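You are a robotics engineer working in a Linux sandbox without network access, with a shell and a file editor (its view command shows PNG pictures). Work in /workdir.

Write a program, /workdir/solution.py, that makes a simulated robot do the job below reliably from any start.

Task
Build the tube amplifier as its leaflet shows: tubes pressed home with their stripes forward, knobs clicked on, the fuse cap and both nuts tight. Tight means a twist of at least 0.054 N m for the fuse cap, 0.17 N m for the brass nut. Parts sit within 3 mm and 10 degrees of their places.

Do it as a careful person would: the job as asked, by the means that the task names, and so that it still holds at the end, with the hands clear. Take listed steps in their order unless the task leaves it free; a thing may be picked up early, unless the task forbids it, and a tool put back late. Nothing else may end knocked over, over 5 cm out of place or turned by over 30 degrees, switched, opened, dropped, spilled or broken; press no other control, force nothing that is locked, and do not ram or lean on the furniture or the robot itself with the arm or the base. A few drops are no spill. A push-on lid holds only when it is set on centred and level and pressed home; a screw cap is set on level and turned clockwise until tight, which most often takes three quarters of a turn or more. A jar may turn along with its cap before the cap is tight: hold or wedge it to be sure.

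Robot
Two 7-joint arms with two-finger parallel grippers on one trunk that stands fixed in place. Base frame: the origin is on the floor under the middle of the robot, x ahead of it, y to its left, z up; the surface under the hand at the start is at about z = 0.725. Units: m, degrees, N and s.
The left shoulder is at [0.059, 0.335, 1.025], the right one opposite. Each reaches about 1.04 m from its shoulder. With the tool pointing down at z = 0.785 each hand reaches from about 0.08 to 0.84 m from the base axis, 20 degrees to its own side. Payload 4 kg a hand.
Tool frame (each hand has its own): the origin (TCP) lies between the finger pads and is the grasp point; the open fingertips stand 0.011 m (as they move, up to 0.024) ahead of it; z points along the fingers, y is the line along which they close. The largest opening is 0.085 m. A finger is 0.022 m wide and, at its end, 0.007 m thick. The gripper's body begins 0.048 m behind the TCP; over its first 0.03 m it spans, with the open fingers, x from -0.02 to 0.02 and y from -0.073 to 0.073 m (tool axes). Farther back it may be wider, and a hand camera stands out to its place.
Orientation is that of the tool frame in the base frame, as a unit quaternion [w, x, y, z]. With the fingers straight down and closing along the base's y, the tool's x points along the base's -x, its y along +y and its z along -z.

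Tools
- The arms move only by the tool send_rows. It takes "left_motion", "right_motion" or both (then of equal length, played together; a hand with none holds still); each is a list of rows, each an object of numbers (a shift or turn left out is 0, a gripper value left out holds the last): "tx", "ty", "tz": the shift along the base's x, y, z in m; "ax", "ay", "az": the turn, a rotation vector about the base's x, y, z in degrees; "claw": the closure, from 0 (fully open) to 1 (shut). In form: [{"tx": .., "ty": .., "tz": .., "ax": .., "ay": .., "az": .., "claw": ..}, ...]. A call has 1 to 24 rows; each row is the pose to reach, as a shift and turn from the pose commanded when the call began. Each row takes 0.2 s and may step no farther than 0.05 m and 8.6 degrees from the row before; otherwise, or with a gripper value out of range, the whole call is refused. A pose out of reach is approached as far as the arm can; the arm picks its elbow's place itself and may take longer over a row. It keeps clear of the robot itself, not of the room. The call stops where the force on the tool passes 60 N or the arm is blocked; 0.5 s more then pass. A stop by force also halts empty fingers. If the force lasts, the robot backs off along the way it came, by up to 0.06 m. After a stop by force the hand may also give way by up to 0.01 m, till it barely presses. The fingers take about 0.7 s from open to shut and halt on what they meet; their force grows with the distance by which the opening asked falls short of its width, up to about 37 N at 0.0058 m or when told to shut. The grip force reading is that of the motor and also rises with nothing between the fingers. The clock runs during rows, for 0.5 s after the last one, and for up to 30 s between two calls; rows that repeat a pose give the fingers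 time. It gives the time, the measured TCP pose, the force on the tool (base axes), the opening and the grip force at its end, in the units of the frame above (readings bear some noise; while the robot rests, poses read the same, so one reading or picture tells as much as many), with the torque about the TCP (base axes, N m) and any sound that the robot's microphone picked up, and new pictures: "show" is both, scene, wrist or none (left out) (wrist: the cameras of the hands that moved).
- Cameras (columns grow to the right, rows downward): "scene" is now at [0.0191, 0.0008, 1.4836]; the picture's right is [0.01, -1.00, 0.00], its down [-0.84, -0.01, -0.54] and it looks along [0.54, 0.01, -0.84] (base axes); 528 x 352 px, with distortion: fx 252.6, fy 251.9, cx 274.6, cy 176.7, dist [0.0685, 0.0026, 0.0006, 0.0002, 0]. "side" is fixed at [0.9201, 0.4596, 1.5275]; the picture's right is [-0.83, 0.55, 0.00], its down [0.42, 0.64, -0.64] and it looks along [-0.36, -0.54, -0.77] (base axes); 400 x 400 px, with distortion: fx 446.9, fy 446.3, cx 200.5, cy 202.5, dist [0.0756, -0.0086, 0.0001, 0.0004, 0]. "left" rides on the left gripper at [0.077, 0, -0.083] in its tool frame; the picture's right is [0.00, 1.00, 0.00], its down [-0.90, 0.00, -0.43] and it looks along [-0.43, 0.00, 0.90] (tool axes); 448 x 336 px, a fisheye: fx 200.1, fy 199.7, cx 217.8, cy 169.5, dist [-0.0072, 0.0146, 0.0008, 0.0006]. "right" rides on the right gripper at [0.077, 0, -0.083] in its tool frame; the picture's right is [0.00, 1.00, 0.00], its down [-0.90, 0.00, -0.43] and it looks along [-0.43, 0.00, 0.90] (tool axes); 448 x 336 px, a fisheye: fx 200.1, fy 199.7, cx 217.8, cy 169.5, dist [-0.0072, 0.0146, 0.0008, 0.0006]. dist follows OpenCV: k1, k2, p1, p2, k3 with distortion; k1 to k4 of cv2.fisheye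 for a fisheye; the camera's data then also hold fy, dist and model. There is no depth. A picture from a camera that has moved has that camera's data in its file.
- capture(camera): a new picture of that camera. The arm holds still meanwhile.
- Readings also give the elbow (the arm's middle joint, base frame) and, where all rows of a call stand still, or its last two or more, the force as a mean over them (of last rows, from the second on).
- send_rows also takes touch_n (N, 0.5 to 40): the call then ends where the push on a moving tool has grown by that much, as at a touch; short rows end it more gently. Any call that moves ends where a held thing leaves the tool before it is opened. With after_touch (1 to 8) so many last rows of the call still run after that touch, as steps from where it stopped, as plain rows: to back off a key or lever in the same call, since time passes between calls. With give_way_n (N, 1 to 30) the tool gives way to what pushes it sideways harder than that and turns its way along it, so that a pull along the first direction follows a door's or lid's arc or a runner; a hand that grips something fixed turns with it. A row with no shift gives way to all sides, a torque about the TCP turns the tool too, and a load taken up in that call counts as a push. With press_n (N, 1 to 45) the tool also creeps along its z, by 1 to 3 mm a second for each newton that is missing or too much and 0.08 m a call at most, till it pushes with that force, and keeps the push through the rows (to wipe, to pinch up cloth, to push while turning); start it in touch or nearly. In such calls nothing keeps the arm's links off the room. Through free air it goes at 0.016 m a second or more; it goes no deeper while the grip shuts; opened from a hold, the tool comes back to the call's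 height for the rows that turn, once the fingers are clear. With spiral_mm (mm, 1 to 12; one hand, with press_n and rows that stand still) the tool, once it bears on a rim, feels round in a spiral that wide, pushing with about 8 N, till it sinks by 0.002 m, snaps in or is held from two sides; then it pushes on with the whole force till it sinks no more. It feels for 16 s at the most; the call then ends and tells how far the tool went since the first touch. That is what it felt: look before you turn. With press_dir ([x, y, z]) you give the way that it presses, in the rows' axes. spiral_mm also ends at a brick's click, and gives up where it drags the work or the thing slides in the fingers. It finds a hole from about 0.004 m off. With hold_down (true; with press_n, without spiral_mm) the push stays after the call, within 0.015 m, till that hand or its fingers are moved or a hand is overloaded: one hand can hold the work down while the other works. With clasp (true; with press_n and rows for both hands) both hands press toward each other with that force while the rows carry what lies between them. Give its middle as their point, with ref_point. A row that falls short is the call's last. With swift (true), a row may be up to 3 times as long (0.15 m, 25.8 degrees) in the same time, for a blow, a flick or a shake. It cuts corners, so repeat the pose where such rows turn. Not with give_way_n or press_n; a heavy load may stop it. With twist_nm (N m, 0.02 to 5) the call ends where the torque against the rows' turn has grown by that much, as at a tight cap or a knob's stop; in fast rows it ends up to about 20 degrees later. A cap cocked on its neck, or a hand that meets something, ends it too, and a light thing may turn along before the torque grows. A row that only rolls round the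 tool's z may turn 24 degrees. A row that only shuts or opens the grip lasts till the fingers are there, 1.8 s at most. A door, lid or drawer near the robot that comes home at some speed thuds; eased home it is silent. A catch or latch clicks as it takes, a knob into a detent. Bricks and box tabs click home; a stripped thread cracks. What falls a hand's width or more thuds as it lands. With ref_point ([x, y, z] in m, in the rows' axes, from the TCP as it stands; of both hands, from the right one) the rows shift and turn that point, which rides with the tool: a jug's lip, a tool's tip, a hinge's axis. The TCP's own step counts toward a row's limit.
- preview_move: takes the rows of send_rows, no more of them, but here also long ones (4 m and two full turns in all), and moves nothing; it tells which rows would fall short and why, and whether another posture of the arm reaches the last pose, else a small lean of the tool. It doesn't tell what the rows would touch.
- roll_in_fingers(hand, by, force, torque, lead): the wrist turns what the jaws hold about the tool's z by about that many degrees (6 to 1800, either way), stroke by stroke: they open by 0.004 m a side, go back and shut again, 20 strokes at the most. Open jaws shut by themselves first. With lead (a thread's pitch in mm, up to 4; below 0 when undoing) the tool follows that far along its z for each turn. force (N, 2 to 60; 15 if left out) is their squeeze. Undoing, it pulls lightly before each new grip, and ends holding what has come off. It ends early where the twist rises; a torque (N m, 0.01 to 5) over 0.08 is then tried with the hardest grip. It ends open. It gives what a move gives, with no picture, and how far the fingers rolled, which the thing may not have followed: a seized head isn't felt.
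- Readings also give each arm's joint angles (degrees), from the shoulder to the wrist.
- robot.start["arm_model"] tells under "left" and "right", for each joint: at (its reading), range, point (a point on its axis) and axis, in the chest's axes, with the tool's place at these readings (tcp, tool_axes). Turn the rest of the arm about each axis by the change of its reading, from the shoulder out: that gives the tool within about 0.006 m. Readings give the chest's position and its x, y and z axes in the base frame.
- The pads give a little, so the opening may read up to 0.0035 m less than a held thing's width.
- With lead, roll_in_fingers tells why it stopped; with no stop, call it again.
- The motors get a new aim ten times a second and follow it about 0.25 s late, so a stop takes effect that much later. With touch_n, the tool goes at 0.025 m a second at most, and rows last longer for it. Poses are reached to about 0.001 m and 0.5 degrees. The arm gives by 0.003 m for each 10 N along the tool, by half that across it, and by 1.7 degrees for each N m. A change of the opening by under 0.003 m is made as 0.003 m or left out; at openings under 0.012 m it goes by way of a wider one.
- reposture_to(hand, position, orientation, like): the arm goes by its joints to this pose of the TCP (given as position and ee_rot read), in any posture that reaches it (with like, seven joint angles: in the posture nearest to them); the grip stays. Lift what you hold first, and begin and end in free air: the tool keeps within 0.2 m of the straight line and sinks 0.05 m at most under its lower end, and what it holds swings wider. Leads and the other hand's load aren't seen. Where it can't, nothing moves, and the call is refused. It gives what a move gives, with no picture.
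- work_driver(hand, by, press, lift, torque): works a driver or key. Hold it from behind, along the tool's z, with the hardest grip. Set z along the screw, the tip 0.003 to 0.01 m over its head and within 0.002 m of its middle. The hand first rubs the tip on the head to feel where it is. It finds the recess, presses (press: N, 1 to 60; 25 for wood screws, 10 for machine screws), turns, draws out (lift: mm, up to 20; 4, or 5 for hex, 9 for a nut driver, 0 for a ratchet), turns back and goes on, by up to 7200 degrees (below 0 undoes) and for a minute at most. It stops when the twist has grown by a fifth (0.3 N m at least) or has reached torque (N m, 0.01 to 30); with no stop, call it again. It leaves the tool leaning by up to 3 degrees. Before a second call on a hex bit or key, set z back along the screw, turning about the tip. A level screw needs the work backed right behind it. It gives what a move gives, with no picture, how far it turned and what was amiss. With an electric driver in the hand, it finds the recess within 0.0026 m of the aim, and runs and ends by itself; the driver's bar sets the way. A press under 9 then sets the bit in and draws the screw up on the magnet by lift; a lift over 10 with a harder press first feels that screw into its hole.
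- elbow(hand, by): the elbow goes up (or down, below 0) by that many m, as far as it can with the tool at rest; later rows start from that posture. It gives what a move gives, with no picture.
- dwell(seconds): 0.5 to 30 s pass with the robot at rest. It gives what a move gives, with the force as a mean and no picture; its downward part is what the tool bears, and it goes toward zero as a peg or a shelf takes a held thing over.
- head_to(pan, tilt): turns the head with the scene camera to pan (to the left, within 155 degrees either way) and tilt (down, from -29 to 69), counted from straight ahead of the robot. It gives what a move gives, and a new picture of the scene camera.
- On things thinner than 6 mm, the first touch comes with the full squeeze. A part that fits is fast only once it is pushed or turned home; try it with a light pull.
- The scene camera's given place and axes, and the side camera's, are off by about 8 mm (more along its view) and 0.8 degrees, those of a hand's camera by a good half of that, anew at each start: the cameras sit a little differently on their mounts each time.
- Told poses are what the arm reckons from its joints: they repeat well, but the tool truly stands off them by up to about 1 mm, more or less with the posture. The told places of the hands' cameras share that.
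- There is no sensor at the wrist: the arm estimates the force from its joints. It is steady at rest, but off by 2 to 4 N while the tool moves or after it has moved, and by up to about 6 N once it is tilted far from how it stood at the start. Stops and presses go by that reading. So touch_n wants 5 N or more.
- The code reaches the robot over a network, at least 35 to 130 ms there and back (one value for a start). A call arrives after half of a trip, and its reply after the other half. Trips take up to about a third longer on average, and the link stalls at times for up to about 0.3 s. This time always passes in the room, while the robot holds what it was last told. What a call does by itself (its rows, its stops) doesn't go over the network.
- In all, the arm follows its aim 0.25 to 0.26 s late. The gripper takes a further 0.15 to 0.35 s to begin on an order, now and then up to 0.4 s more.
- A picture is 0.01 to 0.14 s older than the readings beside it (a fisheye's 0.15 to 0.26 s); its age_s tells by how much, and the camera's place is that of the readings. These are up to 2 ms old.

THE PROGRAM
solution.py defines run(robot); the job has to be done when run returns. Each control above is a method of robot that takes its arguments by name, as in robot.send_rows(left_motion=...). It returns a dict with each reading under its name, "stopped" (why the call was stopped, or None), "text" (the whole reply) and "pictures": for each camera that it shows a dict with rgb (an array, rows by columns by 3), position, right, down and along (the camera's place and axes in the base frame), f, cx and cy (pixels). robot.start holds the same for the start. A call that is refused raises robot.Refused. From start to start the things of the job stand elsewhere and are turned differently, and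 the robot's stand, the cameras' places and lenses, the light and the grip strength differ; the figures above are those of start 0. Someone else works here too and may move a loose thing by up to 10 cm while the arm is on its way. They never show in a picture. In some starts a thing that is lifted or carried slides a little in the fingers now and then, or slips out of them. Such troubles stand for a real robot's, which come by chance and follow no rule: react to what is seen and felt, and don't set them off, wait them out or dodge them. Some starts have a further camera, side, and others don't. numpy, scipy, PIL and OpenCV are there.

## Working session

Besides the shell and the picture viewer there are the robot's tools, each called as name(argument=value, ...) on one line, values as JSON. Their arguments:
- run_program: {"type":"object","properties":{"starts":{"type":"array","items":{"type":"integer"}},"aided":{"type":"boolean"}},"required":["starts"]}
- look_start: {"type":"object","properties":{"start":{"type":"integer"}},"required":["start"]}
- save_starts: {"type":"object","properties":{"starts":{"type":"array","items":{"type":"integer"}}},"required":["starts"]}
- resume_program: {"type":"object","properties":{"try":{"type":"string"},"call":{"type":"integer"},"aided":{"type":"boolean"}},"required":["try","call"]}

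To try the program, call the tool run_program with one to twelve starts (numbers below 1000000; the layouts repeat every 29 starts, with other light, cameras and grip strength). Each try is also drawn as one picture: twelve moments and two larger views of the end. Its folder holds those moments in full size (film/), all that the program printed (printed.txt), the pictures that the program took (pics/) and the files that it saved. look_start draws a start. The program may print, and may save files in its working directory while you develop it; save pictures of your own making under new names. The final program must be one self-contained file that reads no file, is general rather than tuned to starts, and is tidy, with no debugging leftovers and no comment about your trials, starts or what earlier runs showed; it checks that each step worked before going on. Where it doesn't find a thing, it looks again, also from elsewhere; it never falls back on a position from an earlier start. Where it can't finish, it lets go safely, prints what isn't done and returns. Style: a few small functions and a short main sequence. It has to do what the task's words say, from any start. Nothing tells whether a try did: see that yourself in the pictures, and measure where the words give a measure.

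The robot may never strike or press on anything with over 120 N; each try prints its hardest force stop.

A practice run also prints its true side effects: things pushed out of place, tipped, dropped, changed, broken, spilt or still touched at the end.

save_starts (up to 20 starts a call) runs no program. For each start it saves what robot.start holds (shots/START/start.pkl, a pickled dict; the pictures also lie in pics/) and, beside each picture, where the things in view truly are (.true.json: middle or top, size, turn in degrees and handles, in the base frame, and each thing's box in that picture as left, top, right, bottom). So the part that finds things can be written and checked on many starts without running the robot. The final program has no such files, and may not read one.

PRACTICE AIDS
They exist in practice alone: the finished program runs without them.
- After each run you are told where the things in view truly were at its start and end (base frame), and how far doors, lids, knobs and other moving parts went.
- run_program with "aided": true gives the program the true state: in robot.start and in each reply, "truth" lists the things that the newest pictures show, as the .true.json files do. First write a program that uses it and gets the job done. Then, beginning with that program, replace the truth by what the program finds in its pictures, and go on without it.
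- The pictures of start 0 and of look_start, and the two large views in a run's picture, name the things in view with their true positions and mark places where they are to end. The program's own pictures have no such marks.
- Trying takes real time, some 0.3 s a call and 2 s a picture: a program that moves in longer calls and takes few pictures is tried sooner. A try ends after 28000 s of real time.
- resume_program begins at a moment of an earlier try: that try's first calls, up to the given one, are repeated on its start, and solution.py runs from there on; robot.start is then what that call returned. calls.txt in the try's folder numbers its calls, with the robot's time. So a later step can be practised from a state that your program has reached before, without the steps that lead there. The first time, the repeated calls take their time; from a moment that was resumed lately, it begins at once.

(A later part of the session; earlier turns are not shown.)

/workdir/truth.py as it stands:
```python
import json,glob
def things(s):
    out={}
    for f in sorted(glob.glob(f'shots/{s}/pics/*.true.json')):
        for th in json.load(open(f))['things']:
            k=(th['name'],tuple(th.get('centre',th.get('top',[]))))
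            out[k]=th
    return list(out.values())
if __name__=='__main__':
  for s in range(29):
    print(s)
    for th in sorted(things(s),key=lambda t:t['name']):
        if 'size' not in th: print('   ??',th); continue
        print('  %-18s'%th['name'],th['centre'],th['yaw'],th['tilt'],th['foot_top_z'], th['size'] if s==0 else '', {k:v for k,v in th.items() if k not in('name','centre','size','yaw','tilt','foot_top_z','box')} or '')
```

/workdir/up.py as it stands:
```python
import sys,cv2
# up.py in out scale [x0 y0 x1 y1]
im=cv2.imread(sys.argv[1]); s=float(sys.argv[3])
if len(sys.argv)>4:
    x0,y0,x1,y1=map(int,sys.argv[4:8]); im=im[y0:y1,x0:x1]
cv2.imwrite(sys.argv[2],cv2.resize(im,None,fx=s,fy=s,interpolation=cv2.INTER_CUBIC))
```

View /workdir/v/m0.png

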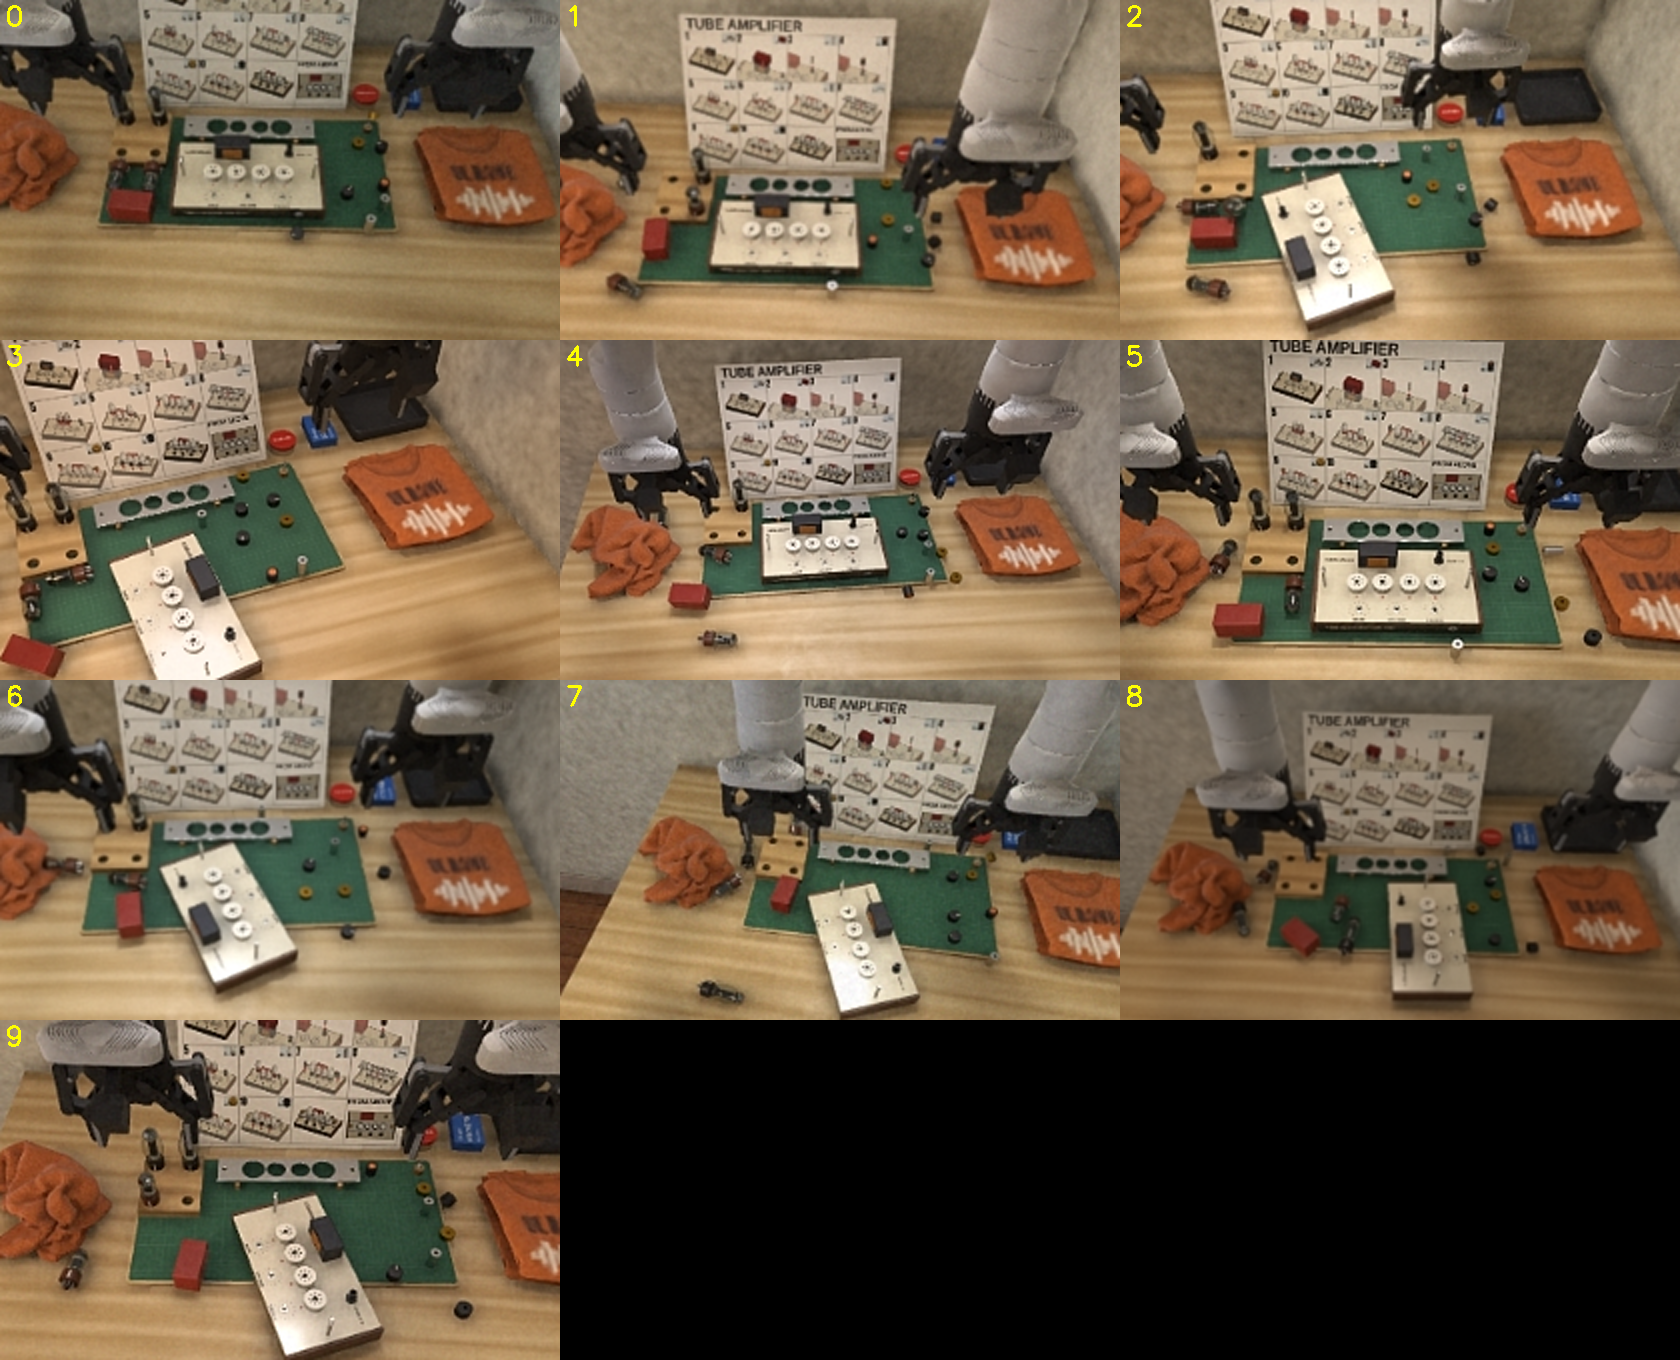

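look_start(start=3)

```text
t: 0.0
left_position: [0.5238, 0.1464, 1.0211]
left_ee_rot: [0.0, -0.001, 1.0, 0.0]
left_contact_force: [0.0, 0.0, 0.0]
left_torque: [0.0, 0.0, 0.0]
left_width: 0.0853
left_grip_force: 0.1
left_joint angles: [-2.0, 33.0, -41.8, 74.4, 21.6, 80.5, 141.3]
left_elbow: [0.2849, 0.345, 1.3799]
right_position: [0.4543, -0.2977, 1.0919]
right_ee_rot: [0.0, -0.001, 1.0, 0.0]
right_contact_force: [0.0, 0.0, 0.0]
right_torque: [0.0, 0.0, 0.0]
right_width: 0.0853
right_grip_force: 0.0
right_joint angles: [-44.3, 29.9, -80.8, 83.5, 29.6, 91.1, 145.5]
right_elbow: [0.1991, -0.4799, 1.393]
chest position: [-0.0001, 0.0001, 1.0248]
chest axes: [[1.0, 0.0004, 0.0], [-0.0004, 1.0, 0.0], [0.0, 0.0, 1.0]]
head pan, tilt: [-17.8, 54.6]
pictures: runs/003_start3/pics/000_scene.png, runs/003_start3/pics/000_right.png, runs/003_start3/pics/000_left.png, runs/003_start3/pics/000_side.png
```

```bash
cd /workdir
cat > solution.py <<'E'
import numpy as np, pickle
from scipy.spatial.transform import Rotation as Rot
def R_of(q): return Rot.from_quat([q[1],q[2],q[3],q[0]]).as_matrix()
def q_of(R):
    q=Rot.from_matrix(R).as_quat(); return [q[3],q[0],q[1],q[2]]
def move(robot,st,hand,p,R,**kw):
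    p0=np.array(st[hand+'_position']);R0=R_of(st[hand+'_ee_rot'])
    d=np.array(p)-p0; w=Rot.from_matrix(R@R0.T).as_rotvec(degrees=True)
    n=int(max(1,np.ceil(np.linalg.norm(d)/0.04),np.ceil(np.linalg.norm(w)/8)))
    i=0
    while i<n:
        m=min(24,n-i)
        rows=[dict(zip(('tx','ty','tz','ax','ay','az'),map(float,np.r_[d,w]*(k+1)/n))) for k in range(m)]
        st=robot.send_rows(**{hand+'_motion':rows},**kw); i+=m
    return st
def run(robot):
    st=robot.start
    print(st.get('truth'))
    # camera looks at the leaflet
    def camR(along):
        along=np.array(along,float);along/=np.linalg.norm(along)
        right=np.cross(along,[0,0,1.]);right/=np.linalg.norm(right)
        down=np.cross(along,right)
        T=np.array([[0,1,0],[-.902,0,-.431],[-.431,0,.902]]).T
        return np.c_[right,down,along]@T.T
    st=move(robot,st,'left',[0.4,0.35,1.05],R_of(st['left_ee_rot']))
    R=camR([1,0,-0.45])
    for cp in ([0.62,0,1.02],[0.72,0.1,1.0],[0.72,0.0,1.0],[0.72,-0.1,1.0],[0.70,-0.1,0.93],[0.70,0,0.93],[0.70,0.1,0.93]):
        p=np.array(cp)-R@np.array([0.077,0,-0.083])
        if cp[0]==0.62:
            try:
                st=robot.reposture_to(hand='right',position=list(map(float,p)),orientation=q_of(R))
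            except robot.Refused as e: print(e); return
        else: st=move(robot,st,'right',p,R)
        print(st['text'])
        r=robot.capture(camera='right')
    print(r.keys(), r['text'])
E
```

```text
(no output)
```

View /workdir/runs/003_start3/pics/000_side.png

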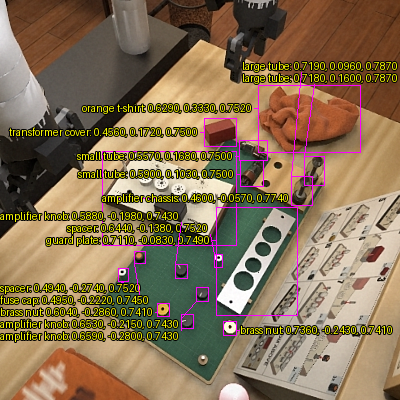

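run_program(starts=[0], aided=true)

```text
start 0: the program ran to its end; ended at 20 s after 15 calls; force stops 0; side effects: amp chassis is still touched; picture: runs/004_start0/film.png
truly, at the start (base frame, m): amplifier chassis middle [0.614, -0.002, 0.778], turned -90.0 degrees; transformer cover middle [0.55, 0.204, 0.755], turned 84.0 degrees; fuse middle [0.762, -0.243, 0.751], turned -90.0 degrees; guard plate middle [0.754, -0.003, 0.749], turned -90.0 degrees; spacer middle [0.565, -0.244, 0.752], turned 119.0 degrees; spacer middle [0.52, -0.214, 0.752], turned -91.0 degrees; large tube middle [0.766, 0.24, 0.787], turned -90.0 degrees; large tube middle [0.765, 0.176, 0.787], turned -90.0 degrees; small tube middle [0.623, 0.24, 0.752], turned 172.0 degrees; small tube middle [0.62, 0.178, 0.752], turned 177.0 degrees; brass nut middle [0.721, -0.22, 0.741], turned -43.0 degrees; brass nut middle [0.804, -0.261, 0.737], turned 131.0 degrees; amplifier knob middle [0.595, -0.186, 0.743], turned -125.0 degrees; amplifier knob middle [0.508, -0.089, 0.739], turned 14.0 degrees; amplifier knob middle [0.71, -0.264, 0.743], turned -21.0 degrees; fuse cap middle [0.613, -0.254, 0.745], turned 76.0 degrees
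truly, at the end (base frame, m): amplifier chassis middle [0.618, 0.1, 0.778], turned -83.0 degrees; transformer cover middle [0.54, 0.288, 0.755], turned 86.0 degrees; fuse middle [0.769, -0.149, 0.751], turned -86.0 degrees; guard plate middle [0.751, 0.09, 0.749], turned -88.0 degrees; spacer middle [0.572, -0.158, 0.752], turned 122.0 degrees; spacer middle [0.526, -0.13, 0.752], turned -89.0 degrees; large tube middle [0.754, 0.334, 0.787], turned -88.0 degrees; large tube middle [0.756, 0.27, 0.787], turned -88.0 degrees; small tube middle [0.611, 0.323, 0.752], turned -99.0 degrees; small tube middle [0.611, 0.261, 0.752], turned -94.0 degrees; brass nut middle [0.727, -0.128, 0.741], turned -41.0 degrees; brass nut middle [0.798, -0.259, 0.731], turned 130.0 degrees; amplifier knob middle [0.6, -0.099, 0.743], turned -123.0 degrees; amplifier knob middle [0.502, -0.067, 0.733], turned 105.0 degrees; amplifier knob middle [0.717, -0.172, 0.743], turned -19.0 degrees; fuse cap middle [0.62, -0.166, 0.745], turned 78.0 degrees
-0.0001, 0.0, 1.0]]
head pan, tilt: [0.6, 57.4]
t: 17.1
left_position: [0.4003, 0.3499, 1.0499]
left_ee_rot: [0.0, 0.0, 1.0, 0.0]
left_contact_force: [-0.1, -2.3, 0.0]
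left_torque: [0.32, 0.02, 0.14]
left_width: 0.085
left_grip_force: 0.0
left_joint angles: [-46.8, 9.3, -49.9, 99.2, 7.4, 74.8, 175.3]
left_elbow: [0.098, 0.3809, 1.441]
right_position: [0.7855, -0.0995, 0.8547]
right_ee_rot: [0.002, 0.7, -0.002, 0.714]
right_contact_force: [2.0, 0.9, -1.1]
right_torque: [-0.07, 0.33, -0.11]
right_width: 0.085
right_grip_force: 0.0
right_joint angles: [16.2, 74.9, -19.8, 93.3, -20.3, -86.2, 22.2]
right_elbow: [0.451, -0.222, 1.136]
right joints allow a turn about the tool's z of: [270.0, -280.0]
chest position: [-0.0001, -0.0, 1.0246]
chest axes: [[1.0, 0.0, 0.0], [0.0, 1.0, 0.0], [0.0, 0.0, 1.0]]
head pan, tilt: [0.6, 57.4]
t: 18.4
left_position: [0.4002, 0.3496, 1.05]
left_ee_rot: [0.0, 0.0, 1.0, 0.0]
left_contact_force: [-0.3, -2.1, 0.0]
left_torque: [0.31, -0.09, 0.11]
left_width: 0.085
left_grip_force: 0.0
left_joint angles: [-46.8, 9.3, -49.9, 99.2, 7.4, 74.8, 175.3]
left_elbow: [0.098, 0.3809, 1.441]
right_position: [0.7874, -0.0125, 0.8533]
right_ee_rot: [-0.001, 0.7, 0.018, 0.714]
right_contact_force: [0.6, -15.8, -0.1]
right_torque: [-0.77, 0.39, 1.81]
right_width: 0.085
right_grip_force: 0.0
right_joint angles: [23.6, 77.3, -21.8, 83.7, -24.8, -82.5, 29.0]
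right_elbow: [0.4379, -0.172, 1.1198]
right joints allow a turn about the tool's z of: [270.0, -320.0]
chest position: [-0.0001, -0.0004, 1.0246]
chest axes: [[1.0, -0.0001, 0.0], [0.0001, 1.0, 0.0004], [0.0, -0.0004, 1.0]]
head pan, tilt: [0.6, 57.4]
t: 19.7
left_position: [0.3998, 0.3492, 1.0501]
left_ee_rot: [0.0, 0.0, 1.0, 0.0]
left_contact_force: [-0.2, -1.1, 0.3]
left_torque: [0.18, -0.2, 0.07]
left_width: 0.085
left_grip_force: 0.1
left_joint angles: [-46.8, 9.3, -49.9, 99.3, 7.4, 74.8, 175.3]
left_elbow: [0.098, 0.3809, 1.441]
right_position: [0.7901, 0.0927, 0.8541]
right_ee_rot: [-0.006, 0.698, 0.017, 0.716]
right_contact_force: [4.0, -23.7, -0.7]
right_torque: [-1.12, 0.24, 2.86]
right_width: 0.085
right_grip_force: 0.0
right_joint angles: [32.7, 82.2, -24.8, 66.2, -31.2, -77.1, 38.5]
right_elbow: [0.4141, -0.11, 1.085]
right joints allow a turn about the tool's z of: [270.0, -150.0]
chest position: [0.0, -0.0007, 1.0248]
chest axes: [[1.0, 0.0, 0.0], [0.0, 1.0, 0.0006], [0.0, -0.0006, 1.0]]
head pan, tilt: [0.6, 57.4]
dict_keys(['stopped', 'text', 'taken', 'truth', 'pictures']) taken
```

```bash
cd /workdir; ls runs/004_start0 runs/004_start0/pics; cat runs/004_start0/calls.txt | cut -c1-200; python3 - <<'E'
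import cv2,glob,numpy as np
fs=sorted(glob.glob('runs/004_start0/pics/*right.png'))
ims=[cv2.resize(cv2.imread(f),None,fx=2,fy=2,interpolation=cv2.INTER_CUBIC) for f in fs]
print(len(ims))
cv2.imwrite('v/a.png',np.vstack([np.hstack(ims[1:3]),np.hstack(ims[3:5])]))
E
```

```text
runs/004_start0:
calls.txt
film
film.png
pics
printed.txt
solution.py

runs/004_start0/pics:
000_left.json
000_left.png
000_right.json
000_right.png
000_scene.json
000_scene.png
000_side.json
000_side.png
004_right.json
004_right.png
006_right.json
006_right.png
008_right.json
008_right.png
010_right.json
010_right.png
013_right.json
013_right.png
015_right.json
015_right.png
017_right.json
017_right.png
1 1.9 s send_rows
2 11.5 s reposture_to
3 11.6 s capture
4 13.2 s send_rows
5 13.2 s capture
6 14.6 s send_rows
7 14.7 s capture
8 15.9 s send_rows
9 16.0 s capture
10 17.1 s send_rows
11 17.2 s capture
12 18.4 s send_rows
13 18.5 s capture
14 19.7 s send_rows
15 19.8 s capture
8
```

View /workdir/v/a.png

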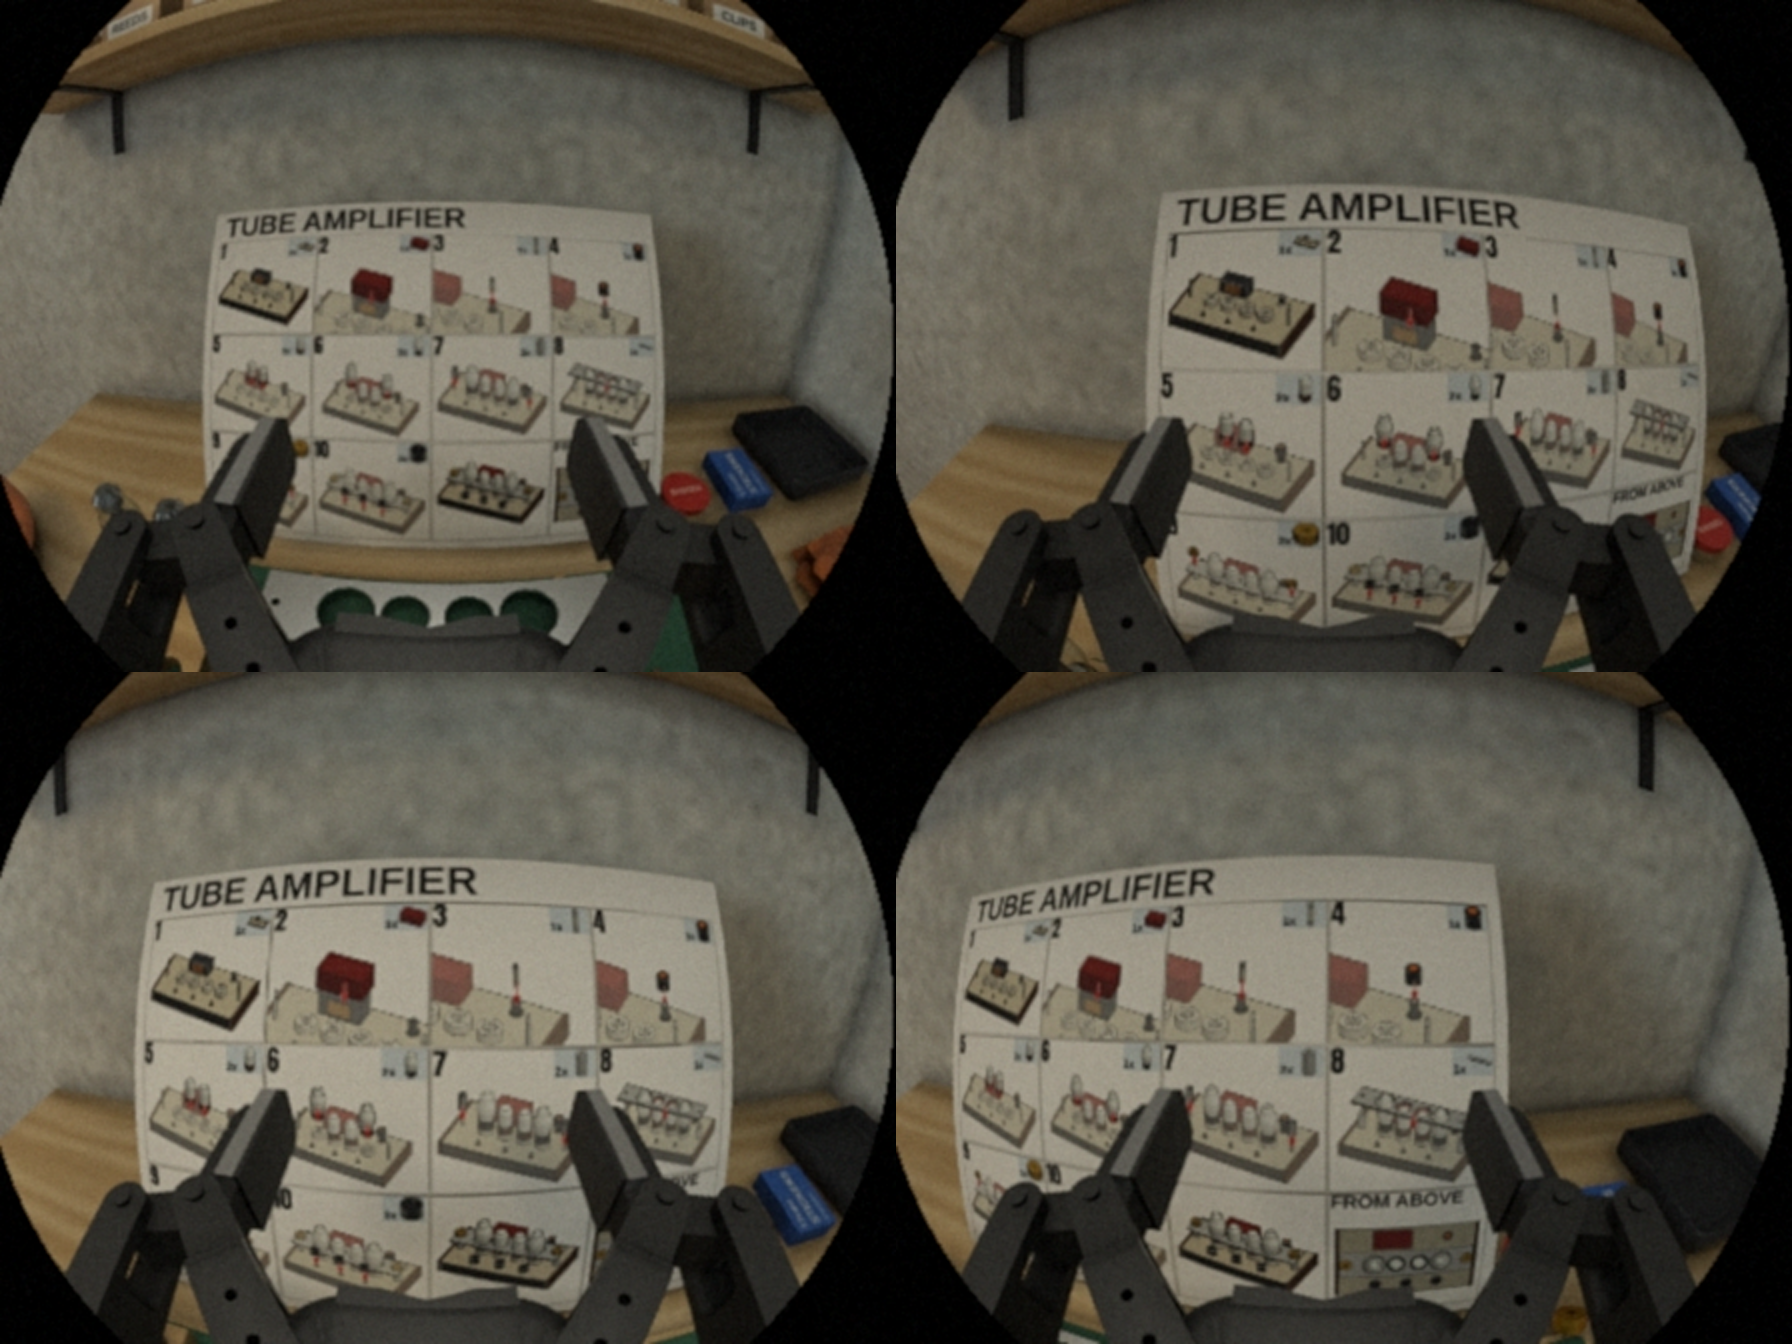

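View /workdir/runs/004_start0/film.png

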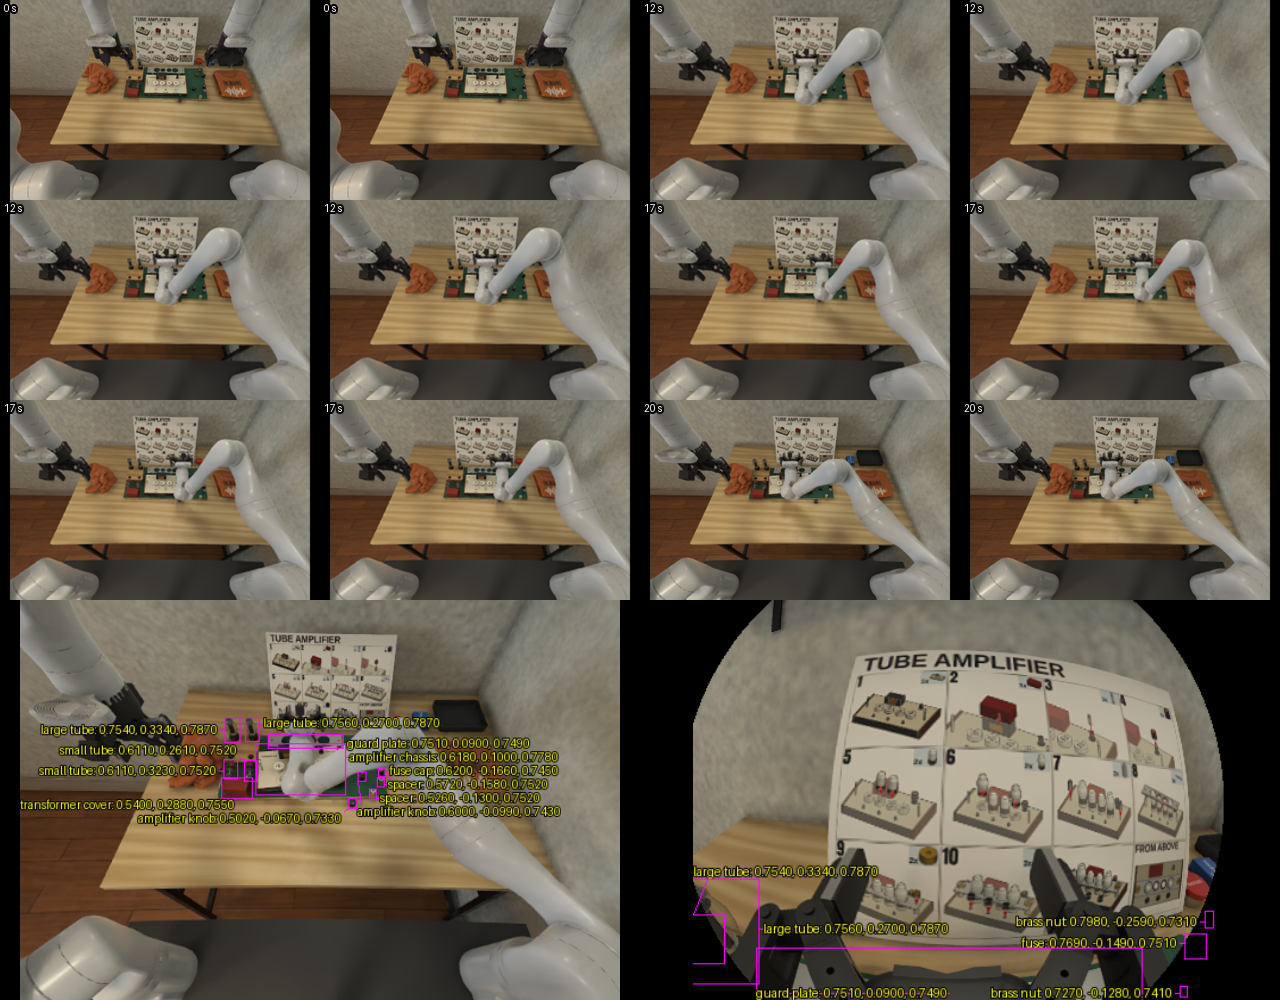

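```bash
cd /workdir; ls runs/004_start0/film; head -c 1500 runs/004_start0/printed.txt; python3 -c "
import cv2,glob
for f in sorted(glob.glob('runs/004_start0/film/*'))[:2]: print(f,cv2.imread(f).shape)"; pip list 2>/dev/null | head -40; which gcc g++ cc
```

```text
00_0s.png
01_0s.png
02_12s.png
03_12s.png
04_12s.png
05_12s.png
06_17s.png
07_17s.png
08_17s.png
09_17s.png
10_20s.png
11_20s.png
[{'name': 'amplifier chassis', 'centre': [0.614, -0.002, 0.778], 'size': [0.274, 0.152, 0.086], 'yaw': -90.0, 'tilt': 0, 'foot_top_z': [0.735, 0.821]}, {'name': 'transformer cover', 'centre': [0.55, 0.204, 0.755], 'size': [0.074, 0.042, 0.04], 'yaw': 84.0, 'tilt': 0, 'foot_top_z': [0.735, 0.775]}, {'name': 'fuse', 'centre': [0.762, -0.243, 0.751], 'size': [0.006, 0.006, 0.032], 'yaw': -90.0, 'tilt': 0, 'foot_top_z': [0.735, 0.767]}, {'name': 'guard plate', 'centre': [0.754, -0.003, 0.749], 'size': [0.258, 0.056, 0.005], 'yaw': -90.0, 'tilt': 0, 'foot_top_z': [0.747, 0.752]}, {'name': 'spacer', 'centre': [0.565, -0.244, 0.752], 'size': [0.015, 0.015, 0.034], 'yaw': 119.0, 'tilt': 0, 'foot_top_z': [0.735, 0.769]}, {'name': 'spacer', 'centre': [0.52, -0.214, 0.752], 'size': [0.015, 0.015, 0.034], 'yaw': -91.0, 'tilt': 0, 'foot_top_z': [0.735, 0.769]}, {'name': 'large tube', 'centre': [0.766, 0.24, 0.787], 'size': [0.038, 0.038, 0.098], 'yaw': -90.0, 'tilt': 0, 'foot_top_z': [0.738, 0.836]}, {'name': 'large tube', 'centre': [0.765, 0.176, 0.787], 'size': [0.038, 0.038, 0.098], 'yaw': -90.0, 'tilt': 0, 'foot_top_z': [0.738, 0.836]}, {'name': 'small tube', 'centre': [0.623, 0.24, 0.752], 'size': [0.032, 0.032, 0.077], 'yaw': 172.0, 'tilt': 95, 'foot_top_z': [0.733, 0.771]}, {'name': 'small tube', 'centre': [0.62, 0.178, 0.752], 'size': [0.032, 0.032, 0.077], 'yaw': 177.0, 'tilt': 95, 'foot_top_z':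 [0.733, 0.771]}, {'name': 'brass nut', 'centre': [0.721, -0.22, 0.741], 'size': [0.02runs/004_start0/film/00_0s.png (400, 640, 3)
runs/004_start0/film/01_0s.png (400, 640, 3)which: no gcc in (/usr/local/sbin:/usr/local/bin:/usr/sbin:/usr/bin:/sbin:/bin)
which: no g++ in (/usr/local/sbin:/usr/local/bin:/usr/sbin:/usr/bin:/sbin:/bin)
which: no cc in (/usr/local/sbin:/usr/local/bin:/usr/sbin:/usr/bin:/sbin:/bin)
```

```bash
cd /workdir
mkdir -p src; cat > src/a_core.py <<'E'
import cv2
import numpy as np
from scipy import ndimage, optimize
from scipy.spatial.transform import Rotation

UP = np.array([0.0, 0.0, 1.0])


def unit(v):
    v = np.asarray(v, float)
    return v / np.linalg.norm(v, axis=-1, keepdims=True)


def turn(axis, degrees):
    return Rotation.from_rotvec(unit(axis) * np.radians(degrees)).as_matrix()


def rotvec(R):
    return Rotation.from_matrix(R).as_rotvec()


def rotmat(w):
    return cv2.Rodrigues(np.asarray(w, float))[0]


def heading(degrees):
    return np.array([np.cos(np.radians(degrees)), np.sin(np.radians(degrees)), 0.0])


def frame(z, x):
    """Axes (as columns) with the given z and an x as near to the given one as can be."""
    z = unit(z)
    x = unit(x - z * np.dot(x, z))
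    return np.c_[x, np.cross(z, x), z]


def down(azimuth, tilt=0.0):
    """Tool axes, fingers down, the camera towards the azimuth; a tilt raises the camera's side."""
    return frame(-UP, heading(azimuth)) @ turn([0, 1, 0], tilt)


class Kinematics:
    def __init__(self, model, chest):
        self.at = np.radians(model['at'])
        self.low, self.high = np.radians(model['range']).T
        self.points = np.array(model['point']) + chest
        self.axes = unit(model['axis'])
        self.tcp = np.array(model['tcp']) + chest
        self.tool = np.array(model['tool_axes']).T

    def forward(self, q):
        """The tool's place and axes, and each joint's point and axis."""
        R, t, points, axes = np.eye(3), np.zeros(3), [], []
        for point, axis, angle in zip(self.points, self.axes, q - self.at):
            points.append(R @ point + t)
            axes.append(R @ axis)
            R = R @ rotmat(axis * angle)
            t = points[-1] - R @ point
        return R @ self.tcp + t, R @ self.tool, np.array(points), np.array(axes)

    def follow(self, q, p, R, steps=12):
        """The joints nearest to q that put the tool at (p, R), and the error that is left."""
        for _ in range(steps):
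            at, axes_now, points, axes = self.forward(q)
            error = np.r_[p - at, 0.3 * cv2.Rodrigues(R @ axes_now.T)[0].ravel()]
            if np.abs(error).max() < 3e-4:
                break
            J = np.r_[np.cross(axes, at - points).T, 0.3 * axes.T]
            step = J.T @ np.linalg.solve(J @ J.T + 2e-4 * np.eye(6), error)
            q = q + step * min(1.0, 0.3 / np.abs(step).max())
        return q, np.abs(error).max()
E
cat > src/x_explore.py <<'E'
import time, pickle
class H:
    def __init__(s, robot):
        s.robot=robot; s.st=robot.start; s.shots=[]
    def pose(s,h):
        return np.array(s.st[h+'_position']), Rotation.from_quat(np.roll(s.st[h+'_ee_rot'],-1)).as_matrix()
    def move(s,h,p,R,claw=None,step=0.045,**kw):
        p0,R0=s.pose(h); d=np.array(p)-p0; w=np.degrees(rotvec(R@R0.T))
        n=int(max(1,np.ceil(np.linalg.norm(d)/step),np.ceil(np.linalg.norm(w)/8)))
        i=0
        while i<n:
            m=min(24,n-i)
            rows=[dict(zip(('tx','ty','tz','ax','ay','az'),map(float,np.r_[d,w]*(k+1)/n))) for k in range(m)]
            if claw is not None:
                for r in rows: r['claw']=claw
            s.st=s.robot.send_rows(**{h+'_motion':rows},**kw); i+=m
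        p1,R1=s.pose(h)
        print(h,'t',s.st['t'],'err',np.round((p1-p)*1000,1),np.round(np.degrees(rotvec(R1@R.T)),2),'q',s.st[h+'_joint angles'],'F',s.st[h+'_contact_force'],s.st['stopped'])
    def snap(s,h,tag=''):
        r=s.robot.capture(camera=h)
        s.shots.append(dict(tag=tag,hand=h,pic=r['pictures'][h],pose=s.pose(h) if h in('left','right') else None,width=s.st.get(h+'_width'),truth=r.get('truth')))
    def save(s):
        pickle.dump(s.shots,open('shots.pkl','wb'))
CAM=np.array([0.077,0,-0.083]); ALONG=unit([-0.431,0,0.902])
def look(h,hand,target,az,tilt,dist):
    R=down(az,tilt)
    p=np.array(target)-R@(CAM+ALONG*dist)
    h.move(hand,p,R); h.snap(hand)
def run(robot):
    h=H(robot); t0=time.time()
    h.move('left',[0.35,0.42,1.05],down(180))
    c=np.array([0.614,-0.002,0.765])
    for az,tilt,dist,dy in ((180,25,0.30,0),(180,25,0.2,-0.07),(180,0,0.22,0),(180,10,0.2,0.06),(135,15,0.22,0.0),(90,20,0.22,0.0),(90,30,0.2,-0.08),(45,25,0.24,0),(0,25,0.24,0),(-45,15,0.24,0),(-90,0,0.24,0),(-90,-10,0.22,0.05)):
        look(h,'right',c+[0,dy,0],az,tilt,dist)
    print('real',time.time()-t0)
    h.move('right',[0.55,-0.25,0.95],down(0)); h.move('right',[0.55,-0.25,0.95],down(90))
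    for t in ([0.595,-0.186,0.745],[0.613,-0.254,0.745],[0.54,-0.23,0.75],[0.74,-0.235,0.745],[0.508,-0.089,0.739]):
        look(h,'right',t,180,10,0.17)
    h.move('right',[0.35,-0.42,1.05],down(180))
    for t,az,tilt in (([0.62,0.21,0.752],180,20),([0.62,0.21,0.752],180,0),([0.765,0.21,0.80],180,-5),([0.754,0.06,0.75],180,15)):
        look(h,'left',t,az,tilt,0.19)
    h.save(); print('real',time.time()-t0)
E
cat src/a_core.py src/x_explore.py > solution.py
```

```text
(no output)
```

run_program(starts=[0], aided=true)

```text
start 0: the program ran to its end; ended at 57 s after 46 calls; force stops 0; side effects: none; picture: runs/005_start0/film.png
truly, at the start (base frame, m): amplifier chassis middle [0.614, -0.002, 0.778], turned -90.0 degrees; transformer cover middle [0.55, 0.204, 0.755], turned 84.0 degrees; fuse middle [0.762, -0.243, 0.751], turned -90.0 degrees; guard plate middle [0.754, -0.003, 0.749], turned -90.0 degrees; spacer middle [0.565, -0.244, 0.752], turned 119.0 degrees; spacer middle [0.52, -0.214, 0.752], turned -91.0 degrees; large tube middle [0.766, 0.24, 0.787], turned -90.0 degrees; large tube middle [0.765, 0.176, 0.787], turned -90.0 degrees; small tube middle [0.623, 0.24, 0.752], turned 172.0 degrees; small tube middle [0.62, 0.178, 0.752], turned 177.0 degrees; brass nut middle [0.721, -0.22, 0.741], turned -43.0 degrees; brass nut middle [0.804, -0.261, 0.737], turned 131.0 degrees; amplifier knob middle [0.595, -0.186, 0.743], turned -125.0 degrees; amplifier knob middle [0.508, -0.089, 0.739], turned 14.0 degrees; amplifier knob middle [0.71, -0.264, 0.743], turned -21.0 degrees; fuse cap middle [0.613, -0.254, 0.745], turned 76.0 degrees
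truly, at the end (base frame, m): amplifier chassis middle [0.614, -0.002, 0.778], turned -90.0 degrees; transformer cover middle [0.55, 0.204, 0.755], turned 84.0 degrees; fuse middle [0.762, -0.243, 0.751], turned -90.0 degrees; guard plate middle [0.754, -0.003, 0.749], turned -90.0 degrees; spacer middle [0.565, -0.244, 0.752], turned 119.0 degrees; spacer middle [0.52, -0.214, 0.752], turned -91.0 degrees; large tube middle [0.766, 0.24, 0.787], turned -90.0 degrees; large tube middle [0.765, 0.176, 0.787], turned -90.0 degrees; small tube middle [0.623, 0.24, 0.752], turned 172.0 degrees; small tube middle [0.62, 0.178, 0.752], turned 177.0 degrees; brass nut middle [0.721, -0.22, 0.741], turned -43.0 degrees; brass nut middle [0.804, -0.261, 0.737], turned 131.0 degrees; amplifier knob middle [0.595, -0.186, 0.743], turned -125.0 degrees; amplifier knob middle [0.508, -0.089, 0.739], turned 14.0 degrees; amplifier knob middle [0.71, -0.264, 0.743], turned -21.0 degrees; fuse cap middle [0.613, -0.254, 0.745], turned 76.0 degrees
 0.19 -0.22] q [41.0, 71.3, 77.0, 41.0, -79.6, 106.3, 131.5] F [-0.7, 0.2, -0.4] None
right t 17.7 err [ 0.  -0.5  0.6] [0.12 0.18 0.36] q [50.4, 66.8, 79.7, 71.0, -83.9, 95.0, 107.9] F [0.3, -0.6, 0.2] None
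right t 19.0 err [ 0.5  0.2 -0.2] [-0.1  -0.3   0.17] q [39.4, 67.1, 75.5, 82.4, -88.6, 98.4, 128.3] F [-0.9, -2.5, -0.2] None
right t 20.9 err [-0.2 -0.7  0.5] [ 0.23  0.39 -0.49] q [67.5, 64.4, 89.0, 94.9, -88.6, 79.6, 73.7] F [0.0, -4.4, 1.9] None
right t 22.8 err [ 0.1  0.1 -0.8] [-0.25 -0.29  0.06] q [79.7, 73.7, 98.7, 90.1, -78.9, 73.6, 13.4] F [-0.5, 0.0, -1.1] None
right t 24.7 err [-0.3 -0.3  0.7] [0.16 0.13 0.05] q [64.6, 75.2, 98.4, 57.7, -70.4, 94.9, -47.8] F [-0.5, -1.4, 0.5] None
right t 26.7 err [ 0.5  0.5 -0.6] [-0.08  0.08 -0.16] q [53.9, 72.8, 94.2, 55.4, -77.8, 103.1, -86.7] F [-0.4, -1.1, 0.6] None
right t 27.9 err [-0.3  0.5  0.1] [ 0.15 -0.08 -0.01] q [54.6, 72.4, 88.7, 60.6, -84.1, 98.5, -84.5] F [0.3, -0.9, -0.7] None
real 26.9105806350708
right t 31.1 err [-0.5 -0.9  0.1] [0.34 0.   0.34] q [50.0, 56.0, 89.7, 86.3, -56.2, 92.0, 37.0] F [-0.5, -1.6, -0.3] None
right t 34.1 err [0.5 0.5 0.1] [ 0.24 -0.08 -0.16] q [47.2, 44.9, 71.5, 86.1, -43.0, 79.9, 116.6] F [0.7, 0.2, 2.5] None
right t 37.4 err [0.3 0.4 0.5] [ 0.01 -0.13  0.11] q [20.0, 55.1, 14.7, 63.7, -14.4, 72.6, 175.3] F [-1.3, -2.5, -0.2] None
right t 38.5 err [-0.6 -0.4 -0.5] [ 0.24 -0.02  0.09] q [8.1, 55.5, 3.1, 61.9, -3.9, 72.5, 175.4] F [-0.5, -2.1, -0.1] None
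right t 39.6 err [ 0.2 -0.4 -0.3] [-0.11 -0.36  0.01] q [5.3, 47.3, -8.9, 80.2, 5.3, 62.6, 165.3] F [-0.2, -1.3, 0.2] None
right t 42.2 err [-27.    0.7   0.2] [ 0.09  0.1  -0.24] q [7.3, 81.8, -4.6, 2.3, 3.1, 105.9, 172.0] F [-0.2, -0.8, 1.8] None
right t 44.8 err [-0.8  0.3  0.3] [-0.09 -0.13  0.24] q [16.4, 50.4, -16.2, 77.2, 9.1, 62.6, 147.5] F [-0.4, -0.4, -0.3] None
right t 48.4 err [ 0.4 -0.1  0. ] [ 0.11 -0.    0.11] q [-91.4, 17.7, -91.7, 104.1, 18.1, 77.1, 175.5] F [0.4, 1.8, -0.1] None
left t 51.4 err [-0.1  0.7  0.1] [-0.09 -0.08  0.13] q [-0.3, 74.8, -53.8, 29.9, 43.1, 105.1, 155.6] F [1.6, 1.8, 0.9] None
left t 52.9 err [0.2 0.  0.1] [ 0.11 -0.11  0.  ] q [-13.5, 58.5, -55.7, 75.1, 48.4, 70.7, 135.7] F [0.1, 0.0, -0.5] None
left t 54.9 err [-0.3 -0.6 -0.5] [ 0.    0.3  -0.11] q [-1.7, 67.1, -52.6, 35.3, 49.1, 85.4, 154.4] F [0.4, -0.1, -0.7] None
left t 56.8 err [-15.1 108.4  37. ] [  0.08 -14.77  -0.24] q [11.6, 76.9, -50.1, 5.3, 49.3, 100.0, 164.5] F [0.1, 0.8, -0.8] None
real 51.28717064857483
```

```bash
cd /workdir; ls runs/005_start0; cat > mont.py <<'E'
import cv2,numpy as np
def mont(ims,cols,out,scale=2,labels=None,bgr=False):
    o=[]
    for i,im in enumerate(ims):
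        im=np.ascontiguousarray(im if bgr or im.ndim==2 else im[...,::-1])
        if im.ndim==2: im=cv2.cvtColor(im.astype(np.uint8),cv2.COLOR_GRAY2BGR)
        im=cv2.resize(im.astype(np.uint8),None,fx=scale,fy=scale,interpolation=cv2.INTER_CUBIC)
        cv2.putText(im,str(labels[i] if labels is not None else i),(3,14),0,0.5,(0,255,255),1); o.append(im)
    h=max(i.shape[0] for i in o); w=max(i.shape[1] for i in o)
    o=[np.pad(i,((0,h-i.shape[0]),(0,w-i.shape[1]),(0,0))) for i in o]
    while len(o)%cols: o.append(o[0]*0)
    cv2.imwrite(out,np.vstack([np.hstack(o[i:i+cols]) for i in range(0,len(o),cols)]))
E
python3 - <<'E'
import pickle
from mont import mont
S=pickle.load(open('runs/005_start0/shots.pkl','rb'))
mont([S[i]['pic']['rgb'][30:290,50:400] for i in (1,3,6,10)],2,'v/a.png',2.4)
mont([S[i]['pic']['rgb'][100:240,130:310] for i in (12,13,14,15,16)]+[S[i]['pic']['rgb'][90:230,130:310] for i in (17,18,19)],3,'v/b.png',3)
E
```

```text
calls.txt
film
film.png
pics
printed.txt
shots.pkl
solution.py
```

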